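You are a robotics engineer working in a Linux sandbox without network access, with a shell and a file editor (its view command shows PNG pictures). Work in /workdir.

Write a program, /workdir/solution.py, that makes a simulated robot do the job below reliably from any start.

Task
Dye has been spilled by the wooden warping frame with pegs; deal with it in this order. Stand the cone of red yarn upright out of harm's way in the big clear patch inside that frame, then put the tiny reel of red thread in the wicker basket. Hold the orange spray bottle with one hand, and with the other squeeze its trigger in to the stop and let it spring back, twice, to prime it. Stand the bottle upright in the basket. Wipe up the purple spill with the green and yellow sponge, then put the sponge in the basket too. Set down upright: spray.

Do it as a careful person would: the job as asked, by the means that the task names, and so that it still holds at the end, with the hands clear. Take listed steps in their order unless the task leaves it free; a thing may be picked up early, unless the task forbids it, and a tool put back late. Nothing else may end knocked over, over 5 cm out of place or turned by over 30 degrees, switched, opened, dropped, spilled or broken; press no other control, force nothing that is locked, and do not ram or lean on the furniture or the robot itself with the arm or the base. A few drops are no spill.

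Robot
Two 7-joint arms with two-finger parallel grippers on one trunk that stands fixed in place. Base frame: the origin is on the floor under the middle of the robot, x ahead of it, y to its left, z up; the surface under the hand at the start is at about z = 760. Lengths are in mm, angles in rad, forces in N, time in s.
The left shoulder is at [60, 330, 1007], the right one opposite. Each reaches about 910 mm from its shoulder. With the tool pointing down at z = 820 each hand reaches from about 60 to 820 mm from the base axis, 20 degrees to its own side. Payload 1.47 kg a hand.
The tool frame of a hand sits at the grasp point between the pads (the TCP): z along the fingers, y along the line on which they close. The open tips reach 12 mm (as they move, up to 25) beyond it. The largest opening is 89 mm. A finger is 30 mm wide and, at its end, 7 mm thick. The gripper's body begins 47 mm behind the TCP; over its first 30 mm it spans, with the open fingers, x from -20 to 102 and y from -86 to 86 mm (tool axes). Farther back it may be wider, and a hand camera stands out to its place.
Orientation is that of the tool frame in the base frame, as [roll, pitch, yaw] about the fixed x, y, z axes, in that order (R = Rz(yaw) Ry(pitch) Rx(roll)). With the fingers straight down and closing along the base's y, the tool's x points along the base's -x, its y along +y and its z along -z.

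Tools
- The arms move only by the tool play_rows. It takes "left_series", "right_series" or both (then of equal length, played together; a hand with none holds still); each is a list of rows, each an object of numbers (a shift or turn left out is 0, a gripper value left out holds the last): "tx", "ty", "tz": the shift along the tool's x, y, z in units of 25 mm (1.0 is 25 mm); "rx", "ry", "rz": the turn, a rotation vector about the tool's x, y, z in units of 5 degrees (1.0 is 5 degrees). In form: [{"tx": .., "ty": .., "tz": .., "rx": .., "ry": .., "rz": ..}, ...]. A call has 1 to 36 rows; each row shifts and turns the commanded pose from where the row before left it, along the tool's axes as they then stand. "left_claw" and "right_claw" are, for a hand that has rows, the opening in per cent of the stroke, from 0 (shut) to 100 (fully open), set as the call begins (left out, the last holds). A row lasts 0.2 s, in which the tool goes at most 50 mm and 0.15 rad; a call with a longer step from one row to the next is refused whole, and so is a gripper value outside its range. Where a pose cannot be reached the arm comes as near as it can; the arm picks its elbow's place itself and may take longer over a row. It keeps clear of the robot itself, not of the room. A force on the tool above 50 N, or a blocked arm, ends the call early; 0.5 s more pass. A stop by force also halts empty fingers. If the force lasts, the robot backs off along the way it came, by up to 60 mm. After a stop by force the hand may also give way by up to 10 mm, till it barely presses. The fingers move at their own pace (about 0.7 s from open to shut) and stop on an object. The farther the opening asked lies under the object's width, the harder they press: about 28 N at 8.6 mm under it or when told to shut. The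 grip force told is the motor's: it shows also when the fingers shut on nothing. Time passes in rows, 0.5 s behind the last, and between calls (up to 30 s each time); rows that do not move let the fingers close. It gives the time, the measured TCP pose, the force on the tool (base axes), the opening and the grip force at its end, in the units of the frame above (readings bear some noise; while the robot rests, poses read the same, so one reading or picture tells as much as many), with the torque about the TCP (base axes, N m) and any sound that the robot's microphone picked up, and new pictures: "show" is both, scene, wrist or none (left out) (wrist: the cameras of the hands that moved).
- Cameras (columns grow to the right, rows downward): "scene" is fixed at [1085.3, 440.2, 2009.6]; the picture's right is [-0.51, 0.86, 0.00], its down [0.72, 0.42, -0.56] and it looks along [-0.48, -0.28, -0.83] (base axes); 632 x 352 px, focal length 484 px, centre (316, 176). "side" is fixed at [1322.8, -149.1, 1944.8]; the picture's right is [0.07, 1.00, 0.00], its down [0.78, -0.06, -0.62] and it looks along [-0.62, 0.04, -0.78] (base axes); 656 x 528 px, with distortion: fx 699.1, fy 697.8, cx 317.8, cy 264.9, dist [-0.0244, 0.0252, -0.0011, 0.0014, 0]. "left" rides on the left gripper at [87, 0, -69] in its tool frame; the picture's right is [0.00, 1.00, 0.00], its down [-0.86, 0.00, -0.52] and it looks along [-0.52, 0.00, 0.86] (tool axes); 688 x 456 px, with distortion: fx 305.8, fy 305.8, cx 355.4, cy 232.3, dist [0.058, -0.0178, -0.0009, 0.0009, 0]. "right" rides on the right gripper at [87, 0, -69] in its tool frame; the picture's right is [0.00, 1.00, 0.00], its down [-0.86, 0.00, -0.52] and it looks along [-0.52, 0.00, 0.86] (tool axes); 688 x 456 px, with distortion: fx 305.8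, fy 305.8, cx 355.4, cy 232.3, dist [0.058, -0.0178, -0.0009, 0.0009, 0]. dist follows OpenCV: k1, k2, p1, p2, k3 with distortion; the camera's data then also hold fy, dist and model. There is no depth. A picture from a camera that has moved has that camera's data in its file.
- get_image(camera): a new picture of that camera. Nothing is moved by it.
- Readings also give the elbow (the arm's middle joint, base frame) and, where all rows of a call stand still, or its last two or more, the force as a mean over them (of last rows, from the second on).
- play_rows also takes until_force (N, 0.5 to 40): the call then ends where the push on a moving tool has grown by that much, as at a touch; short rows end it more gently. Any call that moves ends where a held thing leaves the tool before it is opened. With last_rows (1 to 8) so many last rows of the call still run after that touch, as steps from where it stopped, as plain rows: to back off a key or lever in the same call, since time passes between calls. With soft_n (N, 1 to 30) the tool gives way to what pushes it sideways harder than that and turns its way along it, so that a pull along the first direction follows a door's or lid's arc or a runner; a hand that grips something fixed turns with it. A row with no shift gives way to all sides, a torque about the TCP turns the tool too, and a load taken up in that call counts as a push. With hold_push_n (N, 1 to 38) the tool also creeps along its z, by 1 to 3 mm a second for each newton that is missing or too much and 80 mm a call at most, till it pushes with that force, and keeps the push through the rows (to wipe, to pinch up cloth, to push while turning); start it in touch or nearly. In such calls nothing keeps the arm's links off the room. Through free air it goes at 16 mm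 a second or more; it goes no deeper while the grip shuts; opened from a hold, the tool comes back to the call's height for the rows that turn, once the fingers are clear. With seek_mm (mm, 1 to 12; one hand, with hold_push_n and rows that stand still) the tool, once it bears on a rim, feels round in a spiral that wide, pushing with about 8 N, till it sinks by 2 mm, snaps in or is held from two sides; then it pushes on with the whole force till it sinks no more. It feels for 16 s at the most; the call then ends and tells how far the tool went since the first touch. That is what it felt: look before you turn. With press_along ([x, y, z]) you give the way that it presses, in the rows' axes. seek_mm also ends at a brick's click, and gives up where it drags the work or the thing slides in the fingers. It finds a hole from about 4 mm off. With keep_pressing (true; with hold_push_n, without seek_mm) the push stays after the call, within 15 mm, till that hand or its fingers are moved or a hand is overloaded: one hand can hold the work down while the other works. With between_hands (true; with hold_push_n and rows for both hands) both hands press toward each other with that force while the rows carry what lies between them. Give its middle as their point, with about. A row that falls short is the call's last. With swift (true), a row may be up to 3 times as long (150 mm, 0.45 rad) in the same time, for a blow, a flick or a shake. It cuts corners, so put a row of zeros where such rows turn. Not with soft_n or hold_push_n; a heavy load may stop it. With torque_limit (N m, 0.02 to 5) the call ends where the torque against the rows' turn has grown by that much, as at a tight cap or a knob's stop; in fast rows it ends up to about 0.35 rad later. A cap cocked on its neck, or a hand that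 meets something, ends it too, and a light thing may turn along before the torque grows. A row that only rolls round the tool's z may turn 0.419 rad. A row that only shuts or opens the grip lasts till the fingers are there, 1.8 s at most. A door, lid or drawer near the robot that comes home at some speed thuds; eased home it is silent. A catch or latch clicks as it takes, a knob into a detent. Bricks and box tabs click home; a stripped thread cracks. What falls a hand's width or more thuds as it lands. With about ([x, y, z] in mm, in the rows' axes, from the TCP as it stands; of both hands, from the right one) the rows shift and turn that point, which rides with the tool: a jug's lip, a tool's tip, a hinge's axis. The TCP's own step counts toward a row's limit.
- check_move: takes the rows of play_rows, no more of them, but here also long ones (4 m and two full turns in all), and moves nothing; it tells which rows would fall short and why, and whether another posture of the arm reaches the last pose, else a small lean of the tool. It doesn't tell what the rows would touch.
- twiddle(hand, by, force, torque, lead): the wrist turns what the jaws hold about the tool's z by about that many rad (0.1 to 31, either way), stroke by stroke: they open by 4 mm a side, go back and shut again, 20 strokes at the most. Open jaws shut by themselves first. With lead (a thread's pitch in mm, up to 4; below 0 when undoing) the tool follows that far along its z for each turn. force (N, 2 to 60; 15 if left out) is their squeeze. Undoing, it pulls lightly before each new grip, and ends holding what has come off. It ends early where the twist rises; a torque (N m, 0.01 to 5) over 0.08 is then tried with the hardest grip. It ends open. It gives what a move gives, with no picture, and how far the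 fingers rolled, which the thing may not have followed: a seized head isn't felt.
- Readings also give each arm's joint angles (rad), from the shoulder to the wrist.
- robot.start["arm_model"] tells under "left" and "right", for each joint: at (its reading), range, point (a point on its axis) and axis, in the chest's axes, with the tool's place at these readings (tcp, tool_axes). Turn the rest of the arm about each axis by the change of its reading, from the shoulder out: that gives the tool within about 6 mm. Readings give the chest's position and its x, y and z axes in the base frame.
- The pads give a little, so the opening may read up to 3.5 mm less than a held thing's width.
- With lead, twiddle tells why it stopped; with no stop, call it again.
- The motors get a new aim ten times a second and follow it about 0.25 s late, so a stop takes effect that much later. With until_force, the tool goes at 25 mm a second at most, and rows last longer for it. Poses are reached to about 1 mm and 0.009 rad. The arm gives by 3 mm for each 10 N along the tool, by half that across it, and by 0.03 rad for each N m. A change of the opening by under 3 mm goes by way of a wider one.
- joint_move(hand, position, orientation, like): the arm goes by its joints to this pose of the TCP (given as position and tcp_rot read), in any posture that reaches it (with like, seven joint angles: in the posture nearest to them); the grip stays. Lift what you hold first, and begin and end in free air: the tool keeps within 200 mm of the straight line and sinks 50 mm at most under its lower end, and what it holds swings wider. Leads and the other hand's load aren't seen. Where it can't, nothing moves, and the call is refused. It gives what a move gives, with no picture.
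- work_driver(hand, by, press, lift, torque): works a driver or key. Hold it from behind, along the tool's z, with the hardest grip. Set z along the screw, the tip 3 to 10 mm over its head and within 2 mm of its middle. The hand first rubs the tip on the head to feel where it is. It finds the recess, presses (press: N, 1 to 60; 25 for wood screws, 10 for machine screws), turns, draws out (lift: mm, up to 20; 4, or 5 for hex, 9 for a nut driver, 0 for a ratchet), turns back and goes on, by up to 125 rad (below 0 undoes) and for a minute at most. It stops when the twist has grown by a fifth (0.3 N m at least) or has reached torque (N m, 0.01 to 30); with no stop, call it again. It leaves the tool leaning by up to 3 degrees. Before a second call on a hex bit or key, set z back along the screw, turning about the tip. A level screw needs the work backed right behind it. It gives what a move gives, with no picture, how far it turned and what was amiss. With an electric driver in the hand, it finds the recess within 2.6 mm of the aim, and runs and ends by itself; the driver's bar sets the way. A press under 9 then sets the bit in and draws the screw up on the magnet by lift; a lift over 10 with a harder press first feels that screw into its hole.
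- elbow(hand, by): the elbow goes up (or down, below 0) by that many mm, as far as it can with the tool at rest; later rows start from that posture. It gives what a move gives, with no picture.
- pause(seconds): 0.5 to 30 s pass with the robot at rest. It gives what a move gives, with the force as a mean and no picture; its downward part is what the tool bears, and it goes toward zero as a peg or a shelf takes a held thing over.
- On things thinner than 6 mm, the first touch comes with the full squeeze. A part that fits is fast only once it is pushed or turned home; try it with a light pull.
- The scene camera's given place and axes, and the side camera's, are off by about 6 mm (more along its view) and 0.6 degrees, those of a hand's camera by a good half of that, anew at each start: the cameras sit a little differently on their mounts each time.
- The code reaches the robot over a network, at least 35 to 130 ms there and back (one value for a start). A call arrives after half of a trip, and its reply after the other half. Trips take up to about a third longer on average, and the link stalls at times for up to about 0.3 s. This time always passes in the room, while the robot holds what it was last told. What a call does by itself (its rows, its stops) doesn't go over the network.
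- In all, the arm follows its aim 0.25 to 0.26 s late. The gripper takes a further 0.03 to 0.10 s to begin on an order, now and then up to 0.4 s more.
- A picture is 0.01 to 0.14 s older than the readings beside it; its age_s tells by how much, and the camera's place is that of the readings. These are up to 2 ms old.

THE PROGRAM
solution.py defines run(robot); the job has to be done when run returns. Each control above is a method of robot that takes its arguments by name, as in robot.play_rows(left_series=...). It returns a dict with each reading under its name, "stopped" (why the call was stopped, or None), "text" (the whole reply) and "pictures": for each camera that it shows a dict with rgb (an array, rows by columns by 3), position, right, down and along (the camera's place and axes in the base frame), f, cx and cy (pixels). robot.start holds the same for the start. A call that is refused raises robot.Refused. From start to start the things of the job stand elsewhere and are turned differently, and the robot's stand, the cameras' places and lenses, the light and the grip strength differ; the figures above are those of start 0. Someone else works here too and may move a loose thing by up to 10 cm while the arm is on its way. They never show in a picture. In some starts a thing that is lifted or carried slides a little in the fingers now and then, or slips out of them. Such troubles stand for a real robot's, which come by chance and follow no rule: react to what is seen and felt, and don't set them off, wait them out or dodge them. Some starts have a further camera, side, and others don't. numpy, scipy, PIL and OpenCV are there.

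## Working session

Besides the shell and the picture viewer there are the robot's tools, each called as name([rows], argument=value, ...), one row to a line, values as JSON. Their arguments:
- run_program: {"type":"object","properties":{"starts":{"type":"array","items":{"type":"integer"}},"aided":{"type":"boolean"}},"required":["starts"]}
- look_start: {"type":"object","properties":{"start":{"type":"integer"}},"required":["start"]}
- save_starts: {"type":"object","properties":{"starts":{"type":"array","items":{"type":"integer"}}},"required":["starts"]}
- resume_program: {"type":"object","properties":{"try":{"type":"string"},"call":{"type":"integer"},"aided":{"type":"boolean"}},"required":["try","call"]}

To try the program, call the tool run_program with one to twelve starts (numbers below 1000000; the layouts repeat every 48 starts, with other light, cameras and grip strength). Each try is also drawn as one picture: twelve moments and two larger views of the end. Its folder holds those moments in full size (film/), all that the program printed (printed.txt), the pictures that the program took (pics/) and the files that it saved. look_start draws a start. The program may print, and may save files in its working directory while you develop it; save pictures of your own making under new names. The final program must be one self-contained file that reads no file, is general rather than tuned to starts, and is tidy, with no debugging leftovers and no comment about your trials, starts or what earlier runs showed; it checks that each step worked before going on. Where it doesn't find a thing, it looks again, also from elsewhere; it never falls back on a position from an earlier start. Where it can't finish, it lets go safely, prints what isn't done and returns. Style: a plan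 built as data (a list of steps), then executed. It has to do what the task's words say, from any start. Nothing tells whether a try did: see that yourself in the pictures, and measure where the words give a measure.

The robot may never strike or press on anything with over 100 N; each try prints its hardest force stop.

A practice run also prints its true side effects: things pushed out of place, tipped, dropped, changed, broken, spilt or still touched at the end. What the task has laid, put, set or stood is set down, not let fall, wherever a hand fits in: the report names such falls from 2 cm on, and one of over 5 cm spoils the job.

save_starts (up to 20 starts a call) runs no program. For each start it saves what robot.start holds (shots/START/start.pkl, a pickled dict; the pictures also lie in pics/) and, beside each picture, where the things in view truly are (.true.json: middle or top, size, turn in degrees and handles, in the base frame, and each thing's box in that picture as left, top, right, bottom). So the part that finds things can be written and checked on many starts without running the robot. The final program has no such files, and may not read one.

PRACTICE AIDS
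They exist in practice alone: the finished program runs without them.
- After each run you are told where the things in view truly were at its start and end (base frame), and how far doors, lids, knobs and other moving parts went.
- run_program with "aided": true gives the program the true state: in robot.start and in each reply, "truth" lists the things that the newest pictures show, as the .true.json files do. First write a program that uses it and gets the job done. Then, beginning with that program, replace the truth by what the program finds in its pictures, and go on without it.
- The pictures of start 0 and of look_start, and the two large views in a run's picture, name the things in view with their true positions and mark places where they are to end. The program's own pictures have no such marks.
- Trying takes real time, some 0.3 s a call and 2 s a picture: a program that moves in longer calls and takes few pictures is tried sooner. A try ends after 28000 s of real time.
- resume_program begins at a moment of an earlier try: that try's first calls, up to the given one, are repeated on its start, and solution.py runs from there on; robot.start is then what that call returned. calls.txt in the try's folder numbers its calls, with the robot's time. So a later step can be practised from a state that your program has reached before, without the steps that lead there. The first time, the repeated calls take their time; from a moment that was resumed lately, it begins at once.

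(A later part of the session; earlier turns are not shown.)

View /workdir/dev/r.png

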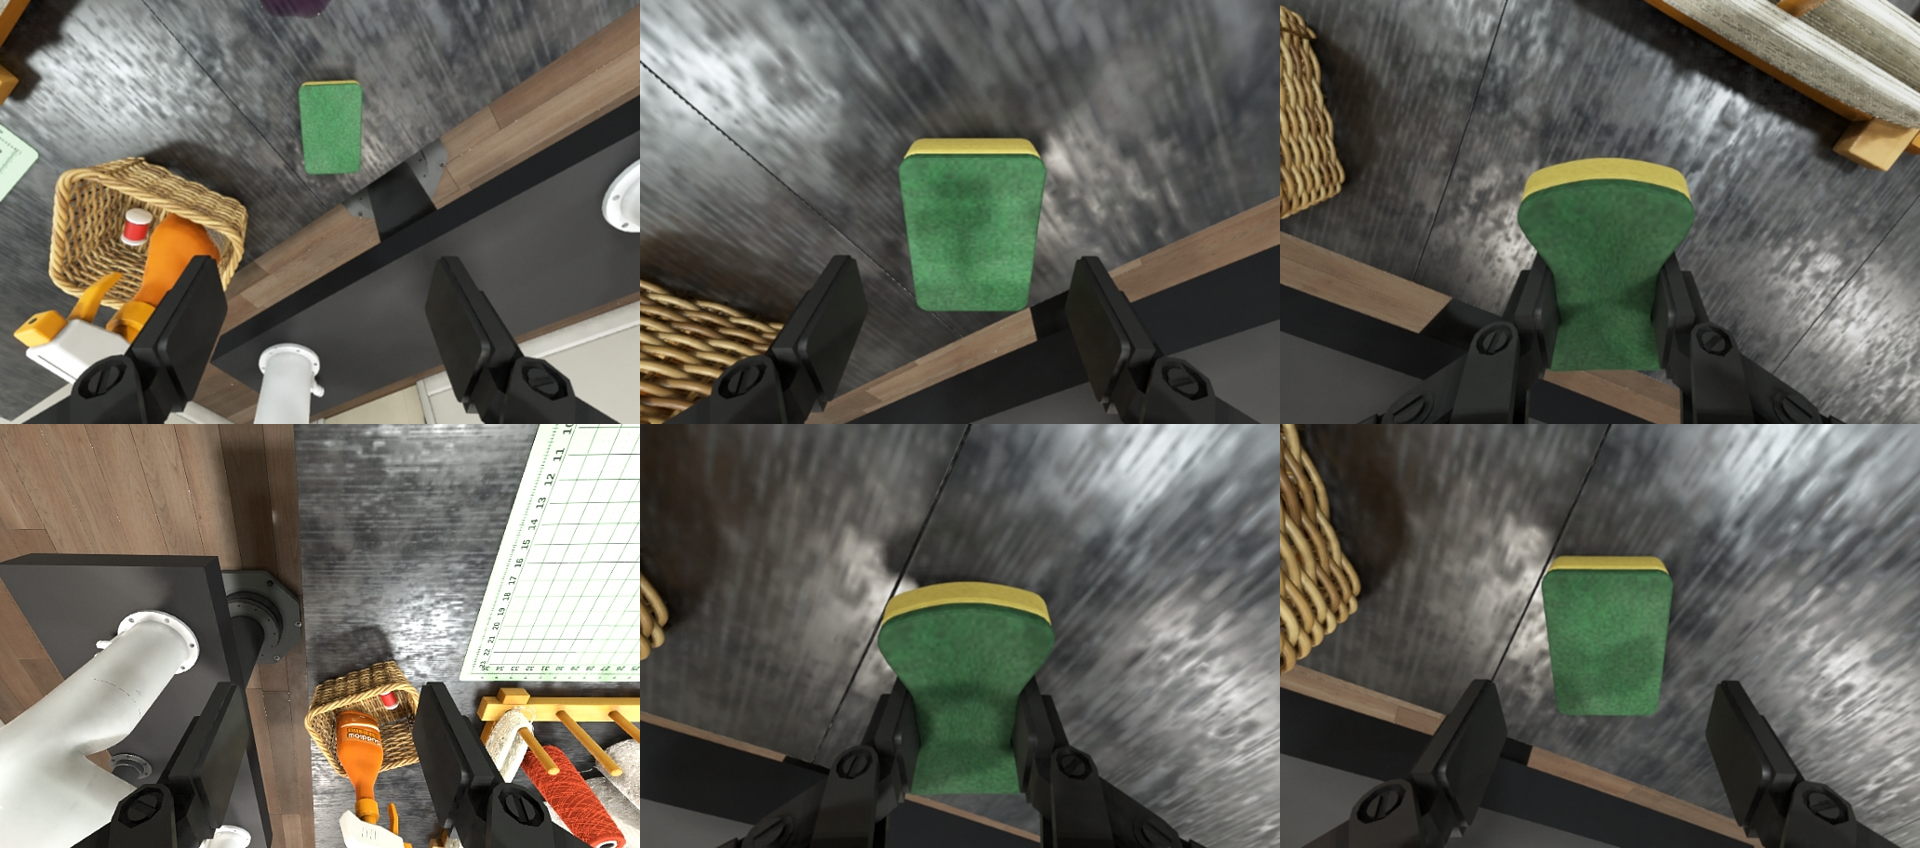

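run_program(starts=[300,301,302,303,304,305,306,307,308,309,310,311])

```text
start 300: the program ran to its end; ended at 370 s after 187 calls; force stops 0; side effects: none; picture: runs/042_start300/film.png
truly, at the start (base frame, mm): small yarn cone middle [486.0, 53.0, 847.0], turned 175.0 degrees; space inside the warping board top [750.0, 70.0, 760.0], turned -90.0 degrees; thread spool middle [396.0, -266.0, 781.0], turned 118.0 degrees; wicker basket middle [406.0, 251.0, 805.0], turned -179.0 degrees; stain remover spray middle [318.0, -358.0, 872.0], turned -66.0 degrees; stain remover spray trigger middle [305.0, -330.0, 940.0], turned to -0.0 degrees (shut 0.0, open 20.0); basket top [406.0, 251.0, 768.0], turned -179.0 degrees; sponge middle [341.0, -122.0, 776.0]
truly, at the end (base frame, mm): small yarn cone middle [757.0, 57.0, 847.0], turned -170.0 degrees; space inside the warping board top [750.0, 70.0, 760.0], turned -90.0 degrees; thread spool middle [361.0, 211.0, 789.0], turned 57.0 degrees; wicker basket middle [405.0, 251.0, 805.0], turned -179.0 degrees; stain remover spray middle [361.0, 282.0, 880.0], turned 45.0 degrees; stain remover spray trigger middle [340.0, 260.0, 948.0], turned to -0.0 degrees (shut 0.0, open 20.0); basket top [405.0, 251.0, 768.0], turned -179.0 degrees; sponge middle [423.0, 232.0, 784.0]; yarn scale tare button middle [594.0, 705.0, 781.0], slid to -0.0 (shut 0.0, open 2.0)
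truly, parts that move: stain remover spray trigger turns from 0 (shut) to 20 (open) degrees: -0 at the start, -0 to 20 on the way, -0 at the end; yarn scale tare button slides from 0 (shut) to 2 (open) mm: -0 at the start, -0 to -0 on the way, -0 at the end
The job is done.

start 301: the program ran to its end; ended at 151 s after 100 calls; force stops 0; side effects: sponge was laid on the spill, not wiped over it; picture: runs/042_start301/film.png
truly, at the start (base frame, mm): small yarn cone middle [500.0, 30.0, 847.0], turned -90.0 degrees; space inside the warping board top [750.0, 70.0, 760.0], turned -90.0 degrees; thread spool middle [296.0, -312.0, 781.0], turned 29.0 degrees; wicker basket middle [361.0, 218.0, 805.0], turned -72.0 degrees; stain remover spray middle [441.0, -292.0, 872.0], turned -65.0 degrees; stain remover spray trigger middle [428.0, -265.0, 940.0], turned to -0.0 degrees (shut 0.0, open 20.0); basket top [361.0, 218.0, 768.0], turned -72.0 degrees; sponge middle [301.0, -111.0, 776.0]; taut yarn hank middle [626.0, -50.0, 813.0], turned -90.0 degrees
truly, at the end (base frame, mm): small yarn cone middle [451.0, 11.0, 847.0], turned -62.0 degrees; space inside the warping board top [750.0, 70.0, 760.0], turned -90.0 degrees; thread spool middle [296.0, -312.0, 781.0], turned 29.0 degrees; wicker basket middle [361.0, 218.0, 805.0], turned -72.0 degrees; stain remover spray middle [441.0, -292.0, 872.0], turned -65.0 degrees; stain remover spray trigger middle [428.0, -265.0, 940.0], turned to -0.0 degrees (shut 0.0, open 20.0); basket top [361.0, 218.0, 768.0], turned -72.0 degrees; sponge middle [301.0, -111.0, 776.0]
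truly, parts that move: stain remover spray trigger turns from 0 (shut) to 20 (open) degrees: -0 at the start, -0 to -0 on the way, -0 at the end; yarn scale tare button slides from 0 (shut) to 2 (open) mm: -0 at the start, -0 to -0 on the way, -0 at the end
stand the cone of red yarn in the frame's clear patch: the cone of red yarn touched something on its way
stand the cone of red yarn in the frame's clear patch: the cone of red yarn touched something on its way
stand the cone of red yarn in the frame's clear patch: the cone of red yarn touched something on its way
stand the cone of red yarn in the frame's clear patch: the cone of red yarn touched something on its way
stand the cone of red yarn in the frame's clear patch: the cone of red yarn touched something on its way
stand the cone of red yarn in the frame's clear patch: the cone of red yarn touched something on its way
stand the cone of red yarn in the frame's clear patch: the cone of red yarn touched something on its way
stand the cone of red yarn in the frame's clear patch: the cone of red yarn touched something on its way
stand the cone of red yarn in the frame's clear patch: the cone of red yarn touched something on its way
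stand the cone of red yarn in the frame's clear patch: the cone of red yarn touched something on its way
stand the cone of red yarn in the frame's clear patch: the cone of red yarn touched something on its way
stand the cone of red yarn in the frame's clear patch: the cone of red yarn touched something on its way
Not done: stand the cone of red yarn in the frame's clear patch; put the reel of red thread in the basket; prime the spray bottle; stand the spray bottle in the basket; wipe up the spill; put the sponge in the basket; see that all is still in place

start 302: the program ran to its end; ended at 540 s after 286 calls; force stops 0; side effects: none; picture: runs/042_start302/film.png
truly, at the start (base frame, mm): small yarn cone middle [466.0, 63.0, 847.0], turned 10.0 degrees; space inside the warping board top [750.0, 70.0, 760.0], turned -90.0 degrees; thread spool middle [386.0, -211.0, 781.0], turned 29.0 degrees; wicker basket middle [402.0, 252.0, 805.0], turned 166.0 degrees; stain remover spray middle [456.0, -395.0, 872.0], turned -19.0 degrees; stain remover spray trigger middle [427.0, -386.0, 940.0], turned to -0.0 degrees (shut 0.0, open 20.0); basket top [402.0, 252.0, 768.0], turned 166.0 degrees; sponge middle [316.0, 23.0, 776.0]; taut yarn hank middle [626.0, -50.0, 813.0], turned -90.0 degrees
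truly, at the end (base frame, mm): small yarn cone middle [735.0, 49.0, 847.0], turned 10.0 degrees; space inside the warping board top [750.0, 70.0, 760.0], turned -90.0 degrees; thread spool middle [432.0, 204.0, 789.0], turned -28.0 degrees; wicker basket middle [402.0, 252.0, 805.0], turned 166.0 degrees; stain remover spray middle [357.0, 234.0, 880.0], turned -59.0 degrees; stain remover spray trigger middle [341.0, 260.0, 948.0], turned to -0.0 degrees (shut 0.0, open 20.0); basket top [402.0, 252.0, 768.0], turned 166.0 degrees; sponge middle [427.0, 266.0, 784.0]
truly, parts that move: stain remover spray trigger turns from 0 (shut) to 20 (open) degrees: -0 at the start, -0 to 20 on the way, -0 at the end; yarn scale tare button slides from 0 (shut) to 2 (open) mm: -0 at the start, -0 to -0 on the way, -0 at the end
put the reel of red thread in the basket: the reel of red thread slipped out of the fingers
put the reel of red thread in the basket: the reel of red thread slipped out of the fingers
prime the spray bottle: the spray bottle touched something on its way
wipe up the spill: the sponge slid in the fingers
The job is done.

start 303: the program ran to its end; ended at 387 s after 184 calls; force stops 0; side effects: none; picture: runs/042_start303/film.png
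truly, at the start (base frame, mm): small yarn cone middle [503.0, 102.0, 847.0], turned -46.0 degrees; space inside the warping board top [800.0, 120.0, 760.0], turned -90.0 degrees; thread spool middle [378.0, -141.0, 781.0], turned -139.0 degrees; wicker basket middle [450.0, 308.0, 805.0], turned 29.0 degrees; stain remover spray middle [493.0, -236.0, 872.0], turned -112.0 degrees; stain remover spray trigger middle [504.0, -208.0, 940.0], turned to -0.0 degrees (shut 0.0, open 20.0); basket top [450.0, 308.0, 768.0], turned 29.0 degrees; sponge middle [395.0, 22.0, 776.0]; taut yarn hank middle [676.0, 0.0, 813.0], turned -90.0 degrees
truly, at the end (base frame, mm): small yarn cone middle [792.0, 83.0, 847.0], turned -33.0 degrees; space inside the warping board top [800.0, 120.0, 760.0], turned -90.0 degrees; thread spool middle [434.0, 255.0, 789.0], turned 173.0 degrees; wicker basket middle [447.0, 313.0, 805.0], turned 28.0 degrees; stain remover spray middle [399.0, 337.0, 880.0], turned -104.0 degrees; stain remover spray trigger middle [406.0, 367.0, 948.0], turned to -0.0 degrees (shut 0.0, open 20.0); basket top [447.0, 313.0, 768.0], turned 28.0 degrees; sponge middle [473.0, 307.0, 784.0]
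truly, parts that move: stain remover spray trigger turns from 0 (shut) to 20 (open) degrees: -0 at the start, -0 to 20 on the way, -0 at the end
The job is done.

start 304: the program ran to its end; ended at 646 s after 407 calls; force stops 0; side effects: thread spool on the floor; sponge was laid on the spill, not wiped over it; picture: runs/042_start304/film.png
truly, at the start (base frame, mm): small yarn cone middle [437.0, 72.0, 847.0], turned -44.0 degrees; space inside the warping board top [750.0, 120.0, 760.0], turned -90.0 degrees; thread spool middle [354.0, -259.0, 781.0], turned 12.0 degrees; wicker basket middle [399.0, 277.0, 805.0], turned -51.0 degrees; stain remover spray middle [437.0, -234.0, 872.0], turned 125.0 degrees; stain remover spray trigger middle [454.0, -259.0, 940.0], turned to -0.0 degrees (shut 0.0, open 20.0); basket top [399.0, 277.0, 768.0], turned -51.0 degrees; sponge middle [310.0, 28.0, 776.0]; taut yarn hank middle [626.0, 0.0, 813.0], turned -90.0 degrees
truly, at the end (base frame, mm): small yarn cone middle [739.0, 103.0, 848.0], turned -59.0 degrees; space inside the warping board top [750.0, 120.0, 760.0], turned -90.0 degrees; thread spool middle [312.0, -530.0, 14.0], turned -168.0 degrees; wicker basket middle [399.0, 277.0, 805.0], turned -51.0 degrees; stain remover spray middle [437.0, -234.0, 872.0], turned 125.0 degrees; stain remover spray trigger middle [454.0, -259.0, 940.0], turned to -0.0 degrees (shut 0.0, open 20.0); basket top [399.0, 277.0, 768.0], turned -51.0 degrees; sponge middle [310.0, 28.0, 776.0]
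truly, parts that move: stain remover spray trigger turns from 0 (shut) to 20 (open) degrees: -0 at the start, -0 to -0 on the way, -0 at the end
put the reel of red thread in the basket: the reel of red thread slipped out of the fingers
put the reel of red thread in the basket: the reel of red thread slipped out of the fingers
put the reel of red thread in the basket: the reel of red thread is not to be seen
put the reel of red thread in the basket: the reel of red thread is not to be seen
put the reel of red thread in the basket: the reel of red thread is not to be seen
put the reel of red thread in the basket: the reel of red thread is not to be seen
put the reel of red thread in the basket: the reel of red thread is not to be seen
put the reel of red thread in the basket: the reel of red thread is not to be seen
put the reel of red thread in the basket: the reel of red thread is not to be seen
put the reel of red thread in the basket: the reel of red thread is not to be seen
put the reel of red thread in the basket: the reel of red thread is not to be seen
put the reel of red thread in the basket: the reel of red thread is not to be seen
Not done: put the reel of red thread in the basket; prime the spray bottle; stand the spray bottle in the basket; wipe up the spill; put the sponge in the basket; see that all is still in place

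start 305: the program ran to its end; ended at 364 s after 181 calls; force stops 0; side effects: none; picture: runs/042_start305/film.png
truly, at the start (base frame, mm): small yarn cone middle [546.0, 56.0, 847.0], turned -26.0 degrees; space inside the warping board top [800.0, 70.0, 760.0], turned -90.0 degrees; thread spool middle [353.0, -121.0, 781.0], turned -97.0 degrees; wicker basket middle [460.0, 230.0, 805.0], turned -90.0 degrees; stain remover spray middle [518.0, -439.0, 872.0], turned 123.0 degrees; stain remover spray trigger middle [534.0, -465.0, 940.0], turned to -0.0 degrees (shut 0.0, open 20.0); basket top [460.0, 230.0, 768.0], turned -90.0 degrees; sponge middle [351.0, -24.0, 776.0]
truly, at the end (base frame, mm): small yarn cone middle [797.0, 52.0, 847.0], turned -12.0 degrees; space inside the warping board top [800.0, 70.0, 760.0], turned -90.0 degrees; thread spool middle [502.0, 188.0, 789.0], turned -72.0 degrees; wicker basket middle [460.0, 230.0, 805.0], turned -90.0 degrees; stain remover spray middle [431.0, 190.0, 880.0], turned 135.0 degrees; stain remover spray trigger middle [452.0, 169.0, 948.0], turned to -0.0 degrees (shut 0.0, open 20.0); basket top [460.0, 230.0, 768.0], turned -90.0 degrees; sponge middle [480.0, 249.0, 784.0]
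truly, parts that move: stain remover spray trigger turns from 0 (shut) to 20 (open) degrees: -0 at the start, -0 to 20 on the way, -0 at the end
The job is done.

start 306: the program ran to its end; ended at 381 s after 185 calls; force stops 0; side effects: none; picture: runs/042_start306/film.png
truly, at the start (base frame, mm): small yarn cone middle [299.0, -125.0, 847.0], turned 88.0 degrees; space inside the warping board top [700.0, 70.0, 760.0], turned -90.0 degrees; thread spool middle [250.0, 84.0, 781.0], turned 152.0 degrees; wicker basket middle [369.0, 255.0, 805.0], turned -85.0 degrees; stain remover spray middle [455.0, -231.0, 872.0], turned 56.0 degrees; stain remover spray trigger middle [438.0, -257.0, 940.0], turned to -0.0 degrees (shut 0.0, open 20.0); basket top [369.0, 255.0, 768.0], turned -85.0 degrees; sponge middle [326.0, -2.0, 776.0]; taut yarn hank middle [576.0, -50.0, 813.0], turned -90.0 degrees
truly, at the end (base frame, mm): small yarn cone middle [685.0, 35.0, 847.0], turned 119.0 degrees; space inside the warping board top [700.0, 70.0, 760.0], turned -90.0 degrees; thread spool middle [329.0, 218.0, 789.0], turned -100.0 degrees; wicker basket middle [369.0, 255.0, 805.0], turned -85.0 degrees; stain remover spray middle [338.0, 292.0, 880.0], turned -129.0 degrees; stain remover spray trigger middle [358.0, 315.0, 948.0], turned to -0.0 degrees (shut 0.0, open 20.0); basket top [369.0, 255.0, 768.0], turned -85.0 degrees; sponge middle [389.0, 237.0, 784.0]; yarn scale tare button middle [544.0, 705.0, 781.0], slid to -0.0 (shut 0.0, open 2.0)
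truly, parts that move: stain remover spray trigger turns from 0 (shut) to 20 (open) degrees: -0 at the start, -0 to 20 on the way, -0 at the end; yarn scale tare button slides from 0 (shut) to 2 (open) mm: -0 at the start, -0 to -0 on the way, -0 at the end
The job is done.

start 307: the program ran to its end; ended at 347 s after 168 calls; force stops 0; side effects: none; picture: runs/042_start307/film.png
truly, at the start (base frame, mm): small yarn cone middle [532.0, 14.0, 847.0], turned 148.0 degrees; space inside the warping board top [800.0, 70.0, 760.0], turned -90.0 degrees; thread spool middle [376.0, -279.0, 781.0], turned 134.0 degrees; wicker basket middle [461.0, 257.0, 805.0], turned 72.0 degrees; stain remover spray middle [440.0, -247.0, 872.0], turned -96.0 degrees; stain remover spray trigger middle [443.0, -216.0, 940.0], turned to -0.0 degrees (shut 0.0, open 20.0); basket top [461.0, 257.0, 768.0], turned 72.0 degrees; sponge middle [382.0, -1.0, 776.0]
truly, at the end (base frame, mm): small yarn cone middle [805.0, 58.0, 847.0], turned 162.0 degrees; space inside the warping board top [800.0, 70.0, 760.0], turned -90.0 degrees; thread spool middle [505.0, 278.0, 789.0], turned 102.0 degrees; wicker basket middle [461.0, 257.0, 805.0], turned 72.0 degrees; stain remover spray middle [430.0, 296.0, 880.0], turned 27.0 degrees; stain remover spray trigger middle [403.0, 283.0, 948.0], turned to -0.0 degrees (shut 0.0, open 20.0); basket top [461.0, 257.0, 768.0], turned 72.0 degrees; sponge middle [468.0, 230.0, 784.0]
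truly, parts that move: stain remover spray trigger turns from 0 (shut) to 20 (open) degrees: -0 at the start, -0 to 20 on the way, -0 at the end
The job is done.

start 308: the program ran to its end; ended at 397 s after 209 calls; force stops 0; side effects: none; picture: runs/042_start308/film.png
truly, at the start (base frame, mm): small yarn cone middle [465.0, 9.0, 847.0], turned 140.0 degrees; space inside the warping board top [750.0, 20.0, 760.0], turned -90.0 degrees; thread spool middle [276.0, -93.0, 781.0], turned 76.0 degrees; wicker basket middle [402.0, 207.0, 805.0], turned 99.0 degrees; stain remover spray middle [488.0, -287.0, 872.0], turned 159.0 degrees; stain remover spray trigger middle [516.0, -298.0, 940.0], turned to -0.0 degrees (shut 0.0, open 20.0); basket top [402.0, 207.0, 768.0], turned 99.0 degrees; sponge middle [355.0, -185.0, 776.0]; taut yarn hank middle [626.0, -100.0, 813.0], turned -90.0 degrees
truly, at the end (base frame, mm): small yarn cone middle [733.0, 2.0, 847.0], turned 155.0 degrees; space inside the warping board top [750.0, 20.0, 760.0], turned -90.0 degrees; thread spool middle [369.0, 159.0, 789.0], turned 9.0 degrees; wicker basket middle [402.0, 207.0, 805.0], turned 99.0 degrees; stain remover spray middle [367.0, 245.0, 880.0], turned -126.0 degrees; stain remover spray trigger middle [385.0, 270.0, 948.0], turned to -0.0 degrees (shut 0.0, open 20.0); basket top [402.0, 207.0, 768.0], turned 99.0 degrees; sponge middle [424.0, 193.0, 784.0]
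truly, parts that move: stain remover spray trigger turns from 0 (shut) to 20 (open) degrees: -0 at the start, -0 to 20 on the way, -0 at the end; yarn scale tare button slides from 0 (shut) to 2 (open) mm: -0 at the start, -0 to -0 on the way, -0 at the end
prime the spray bottle: the spray bottle slid in the fingers
The job is done.

start 309: the program ran to its end; ended at 365 s after 184 calls; force stops 0; side effects: none; picture: runs/042_start309/film.png
truly, at the start (base frame, mm): small yarn cone middle [447.0, 70.0, 847.0], turned -26.0 degrees; space inside the warping board top [700.0, 120.0, 760.0], turned -90.0 degrees; thread spool middle [265.0, -90.0, 781.0], turned 34.0 degrees; wicker basket middle [343.0, 273.0, 805.0], turned 166.0 degrees; stain remover spray middle [447.0, -380.0, 872.0], turned -43.0 degrees; stain remover spray trigger middle [424.0, -360.0, 940.0], turned to -0.0 degrees (shut 0.0, open 20.0); basket top [343.0, 273.0, 768.0], turned 166.0 degrees; sponge middle [300.0, 24.0, 776.0]; taut yarn hank middle [576.0, 0.0, 813.0], turned -90.0 degrees
truly, at the end (base frame, mm): small yarn cone middle [678.0, 101.0, 847.0], turned -11.0 degrees; space inside the warping board top [700.0, 120.0, 760.0], turned -90.0 degrees; thread spool middle [371.0, 227.0, 789.0], turned 36.0 degrees; wicker basket middle [343.0, 273.0, 805.0], turned 166.0 degrees; stain remover spray middle [296.0, 256.0, 880.0], turned -59.0 degrees; stain remover spray trigger middle [280.0, 282.0, 948.0], turned to -0.0 degrees (shut 0.0, open 20.0); basket top [343.0, 273.0, 768.0], turned 166.0 degrees; sponge middle [369.0, 288.0, 784.0]
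truly, parts that move: stain remover spray trigger turns from 0 (shut) to 20 (open) degrees: -0 at the start, -0 to 20 on the way, -0 at the end; yarn scale tare button slides from 0 (shut) to 2 (open) mm: -0 at the start, -0 to -0 on the way, -0 at the end
The job is done.

start 310: the program ran to its end; ended at 389 s after 186 calls; force stops 0; side effects: none; picture: runs/042_start310/film.png
truly, at the start (base frame, mm): small yarn cone middle [453.0, -33.0, 847.0], turned 155.0 degrees; space inside the warping board top [700.0, 20.0, 760.0], turned -90.0 degrees; thread spool middle [315.0, -247.0, 781.0], turned -10.0 degrees; wicker basket middle [309.0, 208.0, 805.0], turned 49.0 degrees; stain remover spray middle [315.0, -486.0, 872.0], turned 85.0 degrees; stain remover spray trigger middle [312.0, -516.0, 940.0], turned to -0.0 degrees (shut 0.0, open 20.0); basket top [309.0, 208.0, 768.0], turned 49.0 degrees; sponge middle [327.0, -41.0, 776.0]; taut yarn hank middle [576.0, -100.0, 813.0], turned -90.0 degrees
truly, at the end (base frame, mm): small yarn cone middle [696.0, 0.0, 847.0], turned 170.0 degrees; space inside the warping board top [700.0, 20.0, 760.0], turned -90.0 degrees; thread spool middle [309.0, 260.0, 789.0], turned -65.0 degrees; wicker basket middle [309.0, 208.0, 805.0], turned 49.0 degrees; stain remover spray middle [357.0, 205.0, 880.0], turned 96.0 degrees; stain remover spray trigger middle [360.0, 175.0, 948.0], turned to -0.0 degrees (shut 0.0, open 20.0); basket top [309.0, 208.0, 768.0], turned 49.0 degrees; sponge middle [280.0, 206.0, 784.0]
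truly, parts that move: stain remover spray trigger turns from 0 (shut) to 20 (open) degrees: -0 at the start, -0 to 20 on the way, -0 at the end; yarn scale tare button slides from 0 (shut) to 2 (open) mm: -0 at the start, -0 to -0 on the way, -0 at the end
The job is done.

start 311: the program ran to its end; ended at 424 s after 201 calls; force stops 0; side effects: none; picture: runs/042_start311/film.png
truly, at the start (base frame, mm): small yarn cone middle [408.0, 97.0, 847.0], turned -154.0 degrees; space inside the warping board top [700.0, 120.0, 760.0], turned -90.0 degrees; thread spool middle [336.0, -34.0, 781.0], turned -161.0 degrees; wicker basket middle [354.0, 299.0, 805.0], turned -117.0 degrees; stain remover spray middle [383.0, -321.0, 872.0], turned -166.0 degrees; stain remover spray trigger middle [413.0, -314.0, 940.0], turned to -0.0 degrees (shut 0.0, open 20.0); basket top [354.0, 299.0, 768.0], turned -117.0 degrees; sponge middle [303.0, -135.0, 776.0]; taut yarn hank middle [576.0, 0.0, 813.0], turned -90.0 degrees
truly, at the end (base frame, mm): small yarn cone middle [685.0, 99.0, 847.0], turned -169.0 degrees; space inside the warping board top [700.0, 120.0, 760.0], turned -90.0 degrees; thread spool middle [377.0, 245.0, 789.0], turned -156.0 degrees; wicker basket middle [354.0, 299.0, 805.0], turned -117.0 degrees; stain remover spray middle [305.0, 293.0, 880.0], turned -72.0 degrees; stain remover spray trigger middle [296.0, 322.0, 948.0], turned to -0.0 degrees (shut 0.0, open 20.0); basket top [354.0, 299.0, 768.0], turned -117.0 degrees; sponge middle [383.0, 307.0, 784.0]
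truly, parts that move: stain remover spray trigger turns from 0 (shut) to 20 (open) degrees: -0 at the start, -0 to 20 on the way, -0 at the end; yarn scale tare button slides from 0 (shut) to 2 (open) mm: -0 at the start, -0 to -0 on the way, -0 at the end
The job is done.
```

```bash
cd /workdir; wc -l src/*; cat runs/042_start301/calls.txt | cut -c1-220 | head -70
```

```text
   77 src/a_head.py
  171 src/b_shapes.py
  220 src/c_vision.py
   69 src/d_body.py
  106 src/e_find.py
  223 src/f_arm.py
  230 src/g_room.py
  359 src/h_carry.py
  266 src/i_steps.py
   74 src/j_plan.py
 1795 total
1 11.8 s play_rows
2 12.6 s play_rows
3 20.4 s play_rows
4 21.2 s play_rows
5 21.3 s get_image
6 21.4 s get_image
7 21.5 s get_image
8 23.1 s check_move
9 27.4 s play_rows
10 27.5 s get_image
11 29.4 s get_image
12 33.7 s play_rows
13 33.7 s get_image
14 33.8 s get_image
15 34.0 s get_image
16 34.5 s check_move
17 35.5 s play_rows
18 39.9 s play_rows
19 39.9 s get_image
20 41.1 s play_rows
21 44.9 s play_rows
22 44.9 s get_image
23 47.6 s play_rows
24 47.7 s get_image
25 49.2 s play_rows
26 50.5 s play_rows
27 50.6 s check_move
28 61.9 s play_rows
29 63.3 s play_rows
30 63.4 s get_image
31 63.5 s get_image
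32 63.6 s get_image
33 64.1 s check_move
34 65.7 s play_rows
35 67.1 s play_rows
36 67.3 s get_image
37 67.4 s get_image
38 67.5 s get_image
39 68.0 s check_move
40 80.6 s play_rows
41 82.0 s play_rows
42 82.1 s get_image
43 82.2 s get_image
44 82.3 s get_image
45 82.8 s check_move
46 85.1 s play_rows
47 86.5 s play_rows
48 86.5 s get_image
49 86.7 s get_image
50 86.8 s get_image
51 87.2 s check_move
52 89.5 s play_rows
53 90.9 s play_rows
54 91.0 s get_image
55 91.1 s get_image
56 91.2 s get_image
57 91.7 s check_move
58 93.9 s play_rows
59 95.3 s play_rows
60 95.4 s get_image
61 95.5 s get_image
62 95.6 s get_image
63 96.1 s check_move
64 98.4 s play_rows
65 99.8 s play_rows
66 99.9 s get_image
67 100.0 s get_image
68 100.1 s get_image
69 100.5 s check_move
70 102.9 s play_rows
```

View /workdir/runs/042_start301/film.png

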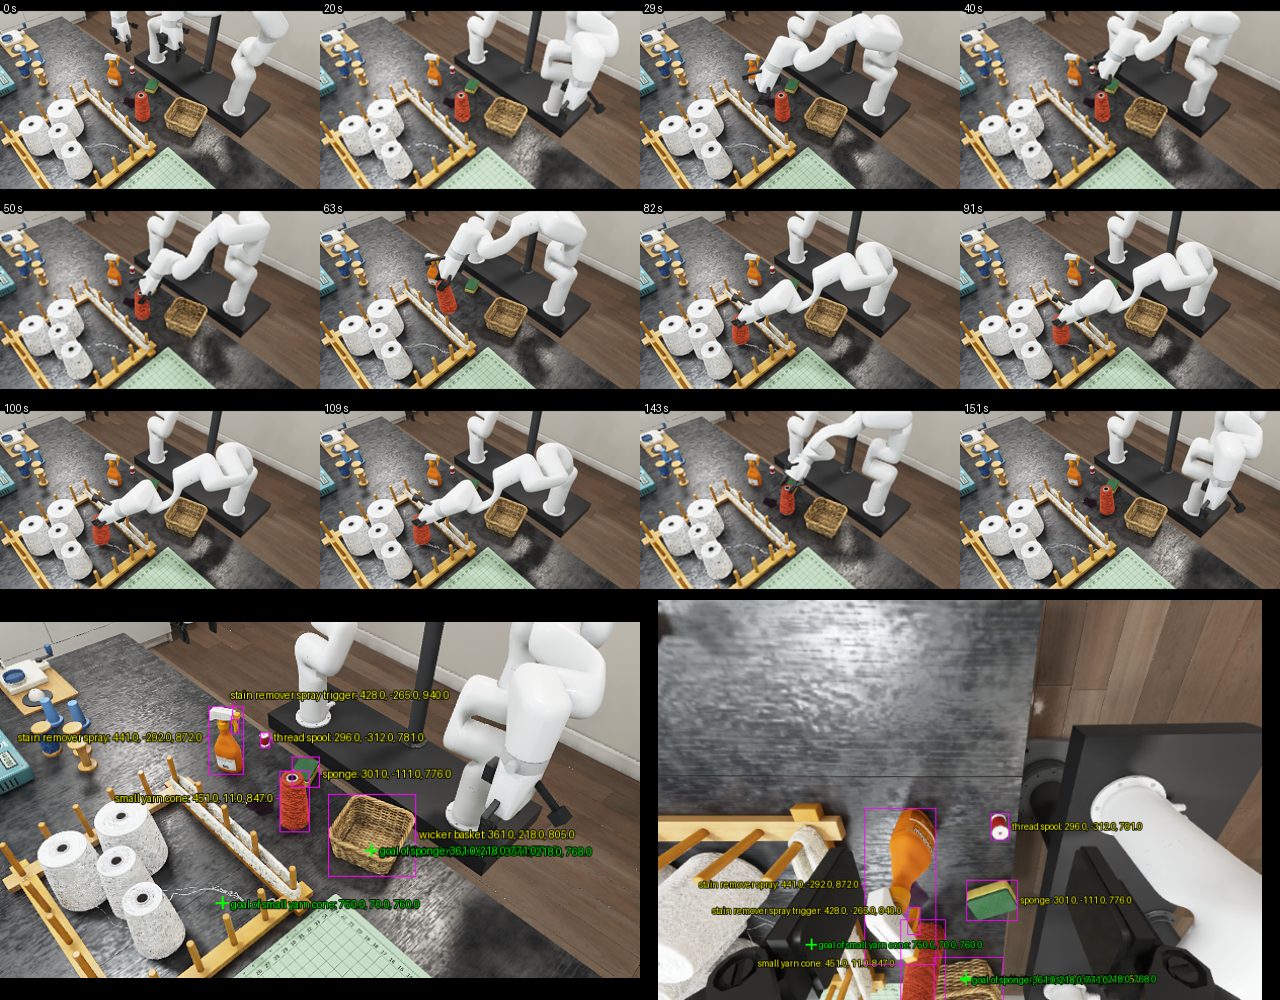

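```bash
cd /workdir; cat src/a_head.py src/d_body.py src/f_arm.py
```

```text
"""Deal with a dye spill beside a warping frame, with two arms.

The job is the list PLAN at the end of this file. Things are found by fitting their shapes to the
colours in the scene and hand pictures. Grips and paths are chosen by their clearance to those
shapes. Every step is repeated until the pictures and readings show that it has worked.

Lengths are in mm and angles in degrees. A pose is a 4 x 4 matrix in the base frame.
"""
from contextlib import suppress
from copy import copy
from dataclasses import dataclass
from functools import lru_cache, partial, reduce
from itertools import islice, product, takewhile

import cv2
import numpy as np
from scipy.spatial import ConvexHull
from scipy.spatial.transform import Rotation

TABLE = 760.0
CELL = 2.0  # the spacing of grids
X, Y, Z = np.eye(3)
SIDES = {"left": 1, "right": -1}


# ---------------------------------------------------------------------------------------- geometry

def pose(position=(0, 0, 0), axes=np.eye(3)):
    matrix = np.eye(4)
    matrix[:3, :3], matrix[:3, 3] = axes, position
    return matrix


def turn(axis, degrees):
    """The rotation matrix about a unit axis."""
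    return cv2.Rodrigues(np.radians(degrees) * np.asarray(axis, float))[0]


def shifted(at, by):
    return pose(at[:3, 3] + by, at[:3, :3])


def placed(at, points):
    return points @ at[:3, :3].T + at[:3, 3]


def inverse(at):
    return pose(-at[:3, :3].T @ at[:3, 3], at[:3, :3].T)


def unit(vector):
    return np.asarray(vector, float) / max(np.linalg.norm(vector), 1e-9)


def distance(a, b):
    return float(np.linalg.norm(a[:3, 3] - b[:3, 3]))


def angle(a, b):
    """The angle between the orientations of two poses."""
    return float(np.degrees(np.arccos(np.clip((np.sum(a[:3, :3] * b[:3, :3]) - 1) / 2, -1, 1))))


def slant(direction):
    """The angle between a unit direction and straight up."""
    return float(np.degrees(np.arccos(np.clip(direction[2], -1, 1))))


def wrapped(degrees):
    return (degrees + 180) % 360 - 180


def tool_pose(position, heading, tilt):
    """A hand with its camera toward `heading` and its fingers tilted toward there as well."""
    return pose(position, turn(Z, heading) @ turn(Y, -tilt) @ np.diag([1.0, -1.0, -1.0]))


# --------------------------------------------------------------------------------- the robot's body

WRIST_BEHIND, WRIST_ASIDE, ARM_LENGTH = 247.0, 76.0, 649.0
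CAMERA = np.array([87.0, 0.0, -69.0])
FAR = 30.0  # a gap that is wide enough for anything


def finger_reach(opening):
    """How far the fingertips stand out beyond the TCP."""
    return float(np.interp(opening, (24, 55, 89), (24.5, 21, 12)))


@lru_cache
def hand_parts(opening):
    """The gripper and its camera, in the tool frame."""
    pad, tip = opening / 2, finger_reach(opening)
    knuckle = (np.interp(opening, (24, 55, 89), (62, 74, 87)), -np.interp(opening, (24, 55, 89), (43, 53, 68)))
    finger = [(pad, tip), (pad + 7, tip), (pad + 11, tip - 30), (pad + 12, tip - 40), (pad, tip - 40)]
    link = [(pad, tip - 40), (pad + 14, tip - 39), (pad + 33, tip - 56), knuckle, (50, -95), (15, -75)]
    parts = [Part("hand", [(x, side * y, z) for x in (-15, 15) for y, z in outline])
             for side in (1, -1) for outline in (finger, link)]
    return (
        *parts,
        Part("hand", box((-25, 25), (-30, 30), (-47,)), box((-37, 37), (-52, 52), (-85, -155))),
        Part("hand", box((-60, -30), (-20, 20), (-84, -121))),
        Part("hand", slab([(97, -67), (110, -87), (85, -103), (36, -128), (36, -112), (72, -79)], 16)),
        Part("hand", ring(-155, 50, count=8), ring(-190, 50, count=8)))


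@lru_cache
def hand_points(opening):
    return np.vstack([part.surface(7 if index < 4 else 11) for index, part in enumerate(hand_parts(opening))])


@lru_cache
def thing_points(shape):
    return np.vstack([part.surface(8) for part in shape.parts])


FOREARM = Part("arm", box((-45, 220), (-65, 65), (-187, -230)))
FOREARM_POINTS = FOREARM.surface(20)


@lru_cache(maxsize=16)
def distances(parts):
    """How far the cells of a grid lie from some parts, up to FAR; and where the grid begins."""
    corners = np.vstack([part.corners for part in parts])
    first = corners.min(0) - FAR - 2 * CELL
    field = np.full(((corners.max(0) + FAR - first) / CELL).astype(int) + 3, FAR, np.float32)
    for part in parts:
        low, high = (((part.middle + side * (part.half + FAR) - first) / CELL).astype(int) for side in (-1, 1))
        x, y, z = np.ix_(*[np.float32(start + CELL * np.arange(a, b)) for start, a, b in zip(first, low, high)])
        outside = reduce(np.maximum, (a * x + b * y + d + c * z for a, b, c, d in np.float32(part.planes)))
        window = tuple(map(slice, low, high))
        field[window] = np.minimum(field[window], outside)
    return field, first


def clearance(points, bodies):
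    """The least distance, up to FAR, from points to (parts, pose) pairs; negative inside them."""
    least = FAR
    for parts, at in bodies:
        field, first = distances(parts)
        cells = at[:3, :3].T @ points.T - (at[:3, 3] @ at[:3, :3] + first - CELL / 2)[:, None]
        cells = np.ravel_multi_index((cells / CELL).astype(int), field.shape, mode="clip")
        least = min(least, float(field.take(cells).min()))
    return least


# ---------------------------------------------------------------------------------------- the arms

HIGH = TABLE + 270  # at this height an empty hand passes over everything


class Trouble(Exception):
    """Something did not go as planned."""


@dataclass(frozen=True, eq=False)
class Hold:
    """A way to hold a thing."""
    shape: Shape
    grip: Grip
    tool: np.ndarray  # the tool's pose in the thing's frame

    def way_out(self, at):
        """The direction in which the open hand leaves the thing at this pose."""
        return at[:3, :3] @ unit(self.tool[:3, 2] * (-1, -1, 0)) if self.grip.sideways else Z

    def clear_of(self, at):
        """The tool's pose from which the hand comes to the thing at this pose, and to which it draws back."""
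        tool, way = at @ self.tool, self.way_out(at)
        return shifted(tool, way * (max(HIGH - tool[2, 3], 70) if way[2] > 0.7 else 70))

    def clears_floor(self, at):
        tips = placed(at @ self.tool, hand_points(round(self.grip.width)))
        return tips[:, 2].min() > self.shape.heights(at).min() + 3


@lru_cache
def holds_of(shape):
    """Each grip of a thing, at each lean about its closing line that leaves the fingers room."""
    holds = []
    for grip, lean in [(grip, lean) for grip in shape.grips for lean in grip.leans]:
        y, z = np.array(grip.across, float), turn(grip.across, lean) @ grip.along
        hold = Hold(shape, grip, pose(grip.point - grip.back * z, np.c_[np.cross(y, z), y, z]))
        way = hold.way_out(np.eye(4)) if grip.sideways else -z
        if min(clearance(placed(shifted(hold.tool, way * back), hand_points(grip.opening)),
                         [(shape.obstacles, np.eye(4))]) for back in (0, 15, 30)) > 1.5:
            holds.append(hold)
    return holds


class Arm:
    """One arm: where it is, what it holds and how it is moved."""

    def __init__(self, room, side):
        robot = room.robot
        self.room, self.robot, self.side, self.sign = room, robot, side, SIDES[side]
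        self.shoulder = np.add(robot.start["chest position"], robot.start["arm_model"][side]["point"][0])
        self.hold = None
        self.snags = 0        # how often its load could not be brought to a goal
        self.shaken = False   # whether its load has just slid or touched something
        self.clicked = False  # whether a click was heard in its latest move
        self.note(robot.start)
        self.aim = self.at

    def note(self, reading):
        axes = Rotation.from_euler("xyz", reading[f"{self.side}_tcp_rot"]).as_matrix()
        self.at = pose(reading[f"{self.side}_position"], axes)
        self.width = reading[f"{self.side}_gripper_width"]
        self.squeeze = reading[f"{self.side}_grasp_force"]
        self.elbow = np.array(reading[f"{self.side}_elbow"])

    def load_at(self):
        return self.at @ inverse(self.hold.tool)

    def load_fits(self, at, views):
        """Fits of the load in which it has swung in the fingers from a pose, slid, or done both."""
        x, y, z = self.at[:3, :3].T
        return [fit(self.hold.shape, at, views, shifts, turns, pivot=self.at[:3, 3], step=4)
                for shifts, turns in (((), (y,)), ((x, z), ()), ((x, z), (y,)))]

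    def note_load(self, at):
        self.hold = Hold(self.hold.shape, self.hold.grip, inverse(at) @ self.at)

    def hand(self):
        return hand_parts(round(self.width)), self.at

    def forearm(self):
        cube = box(*[(-60, 60)] * 3)
        return [Part("arm", cube + self.elbow, cube + placed(self.at, -WRIST_BEHIND * Z))], np.eye(4)

    def points(self, tool, opening):
        """Points on the hand and the near end of the forearm, for a pose of the tool."""
        toward = tool[:3, :3].T @ (self.shoulder + 250 * Z - tool[:3, 3])
        wrist = pose(axes=turn(Z, np.degrees(np.arctan2(toward[1], toward[0]))))
        return np.vstack([placed(tool, hand_points(opening)), placed(tool @ wrist, FOREARM_POINTS)])

    def bearing(self, tools):
        """The heading from the wrist to the shoulder."""
        toward = self.shoulder - tools[..., :3, 3] + WRIST_BEHIND * tools[..., :3, 2]
        return np.degrees(np.arctan2(toward[..., 1], toward[..., 0]))

    def twist(self, tools):
        """How far the last joint has turned the camera from facing the shoulder; it cannot pass -30."""
        heading = np.arctan2(tools[..., 1, 0] + tools[..., 0, 1], tools[..., 0, 0] - tools[..., 1, 1])
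        return (self.sign * (np.degrees(heading) - self.bearing(tools)) + 30) % 360 - 30

    def stretch(self, tools):
        """The distance from the shoulder to the wrist."""
        toward = self.shoulder - tools[..., :3, 3] + WRIST_BEHIND * tools[..., :3, 2]
        along = np.sum(toward * tools[..., :3, 2], axis=-1)
        return np.hypot(along, np.sqrt(np.maximum(np.sum(toward ** 2, axis=-1) - along ** 2, 0)) - WRIST_ASIDE)

    def effort(self, tools):
        """What it costs to bring the tool to these poses; infinite where the arm cannot."""
        stretch, twist, across = self.stretch(tools), self.twist(tools), -self.sign * tools[..., 1, 3]
        wrist = tools[..., :2, 3] - WRIST_BEHIND * tools[..., :2, 2]
        to_other_shoulder = np.linalg.norm(wrist - self.shoulder[:2] * (1, -1), axis=-1)
        cost = (np.interp(stretch, (50, 200, 300, ARM_LENGTH - 80, ARM_LENGTH - 15), (140, 20, 0, 0, 20))
                + np.interp(twist, (0, 90, 180, 260, 305), (25, 2, 0, 2, 25))
                + np.interp(across, (50, 270), (0, 20))
                + np.interp(to_other_shoulder, (160, 190, 260), (200, 50, 0)))
        return np.where((stretch < ARM_LENGTH - 15) & (twist > 0) & (twist < 305) & (across < 270), cost, np.inf)

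    def strain(self, tools):
        """The same for a hand that comes down from above, and had better point down."""
        raised = tools.copy()
        raised[..., 2, 3] = np.maximum(tools[..., 2, 3] + 170, HIGH)
        tilt = np.degrees(np.arccos(np.clip(-tools[..., 2, 2], -1, 1)))
        cost = (tilt / 11) ** 2 + 80 * np.abs(tools[..., 2, 1]) - 20 * np.minimum(tools[..., 2, 0], 0)
        return np.where(tilt < 72, cost + np.maximum(self.effort(tools), self.effort(raised)), np.inf)

    def path(self, start, waypoints, stride, swing):
        """Poses along straight lines, turning the way round that the last joint can."""
        poses = [start]
        for end in waypoints:
            start, change = poses[-1], end[:3, :3] @ poses[-1][:3, :3].T
            yaw = np.degrees(np.arctan2(change[1, 0] - change[0, 1], change[0, 0] + change[1, 1]))
            needed = self.sign * (self.twist(end) - self.twist(start)) + wrapped(self.bearing(end)
                                                                               - self.bearing(start))
            if angle(start, end) > 10:
                yaw = needed + wrapped(yaw - needed)
            tip = Rotation.from_matrix(turn(Z, -yaw) @ change).as_rotvec()
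            count = int(max(distance(start, end) / stride, np.hypot(yaw, np.degrees(np.linalg.norm(tip))) / swing)) + 1
            poses += [pose(start[:3, 3] + share * (end - start)[:3, 3],
                           turn(Z, share * yaw) @ cv2.Rodrigues(share * tip)[0] @ start[:3, :3])
                      for share in np.arange(1, count + 1) / count]
        return poses

    @staticmethod
    def rows(poses):
        steps = [inverse(a) @ b for a, b in zip(poses, poses[1:])]
        values = [[*step[:3, 3] / 25, *Rotation.from_matrix(step[:3, :3]).as_rotvec(degrees=True) / 5]
                  for step in steps]
        return [dict(zip(("tx", "ty", "tz", "rx", "ry", "rz"), map(float, row))) for row in values]

    def reaches(self, waypoints):
        rows = self.rows(self.path(self.aim, waypoints, 200, 45))[:36]
        try:
            return "every row is in reach" in self.robot.check_move(**{f"{self.side}_series": rows})["text"]
        except self.robot.Refused:
            return False

    def play(self, rows, **options):
        """Play rows; tell why they were stopped, if they were."""
        reply = self.robot.play_rows(**{f"{self.side}_series": rows}, **options)
        for arm in self.room.arms:
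            arm.note(reply)
        self.clicked = "click" in reply["text"]
        if reply["stopped"] or "hold_push_n" in options:
            self.aim = self.at
        return reply["stopped"]

    def raise_elbow(self, if_under=260):
        """Put the elbow up, out of the way of the things, if it has sunk to under some height over the shoulder."""
        if self.elbow[2] < self.shoulder[2] + if_under:
            self.note(self.robot.elbow(hand=self.side, by=float(self.shoulder[2] + 285 - self.elbow[2])))
            self.aim = self.at

    def grips(self, grip):
        return self.squeeze > 2.5 and abs(self.width - grip.width) < grip.width / 4

    def check_grip(self):
        """Fail if the grip on the load has gone slack; shut the fingers again to see whether it is still there."""
        if not self.hold or self.grips(self.hold.grip):
            return
        shape, grip = self.hold.shape, self.hold.grip
        self.fingers(grip.squeeze)
        if self.grips(grip):
            self.shaken = True
            raise Trouble(f"the {shape.name} slid in the fingers")
        self.room.lose(shape, self.load_at())
        self.hold = None
        raise Trouble(f"the {shape.name} slipped out of the fingers")

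    def move(self, *waypoints, stride=None, **options):
        """Go through the waypoints. Tell whether a touch that was asked for ended the move."""
        stride = stride or (25 if self.hold else 40)
        poses = self.path(self.aim, waypoints, stride, 5.5 if self.hold else 8)
        for first in range(0, len(poses) - 1, 36):
            leg = poses[first:first + 37]
            self.aim = leg[-1]
            stopped = self.play(self.rows(leg), **options)
            self.check_grip()
            if stopped and "as was asked" in stopped:
                return True
            if stopped:
                self.snags += 1
                raise Trouble(f"the {self.side} arm {stopped}")
        missed = distance(self.at, waypoints[-1]), angle(self.at, waypoints[-1])
        if missed[0] > 2.5 or missed[1] > 1:
            self.aim = self.at
        if missed[0] > 15 or missed[1] > 5:
            self.snags += 1
            raise Trouble(f"the {self.side} arm fell short")
        return False

    def feel(self, target, force=6.0, stride=5):
        """Go slowly to a pose where nothing should be in the way."""
        if self.move(target, stride=stride, until_force=force):
            raise Trouble(f"the {self.side} hand touched something")

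    def fingers(self, opening):
        self.play([{"tx": 0.0}] * 2, **{f"{self.side}_claw": min(100.0, opening / 0.89)})

    def let_go(self, opening):
        self.hold = None
        self.fingers(opening)
```

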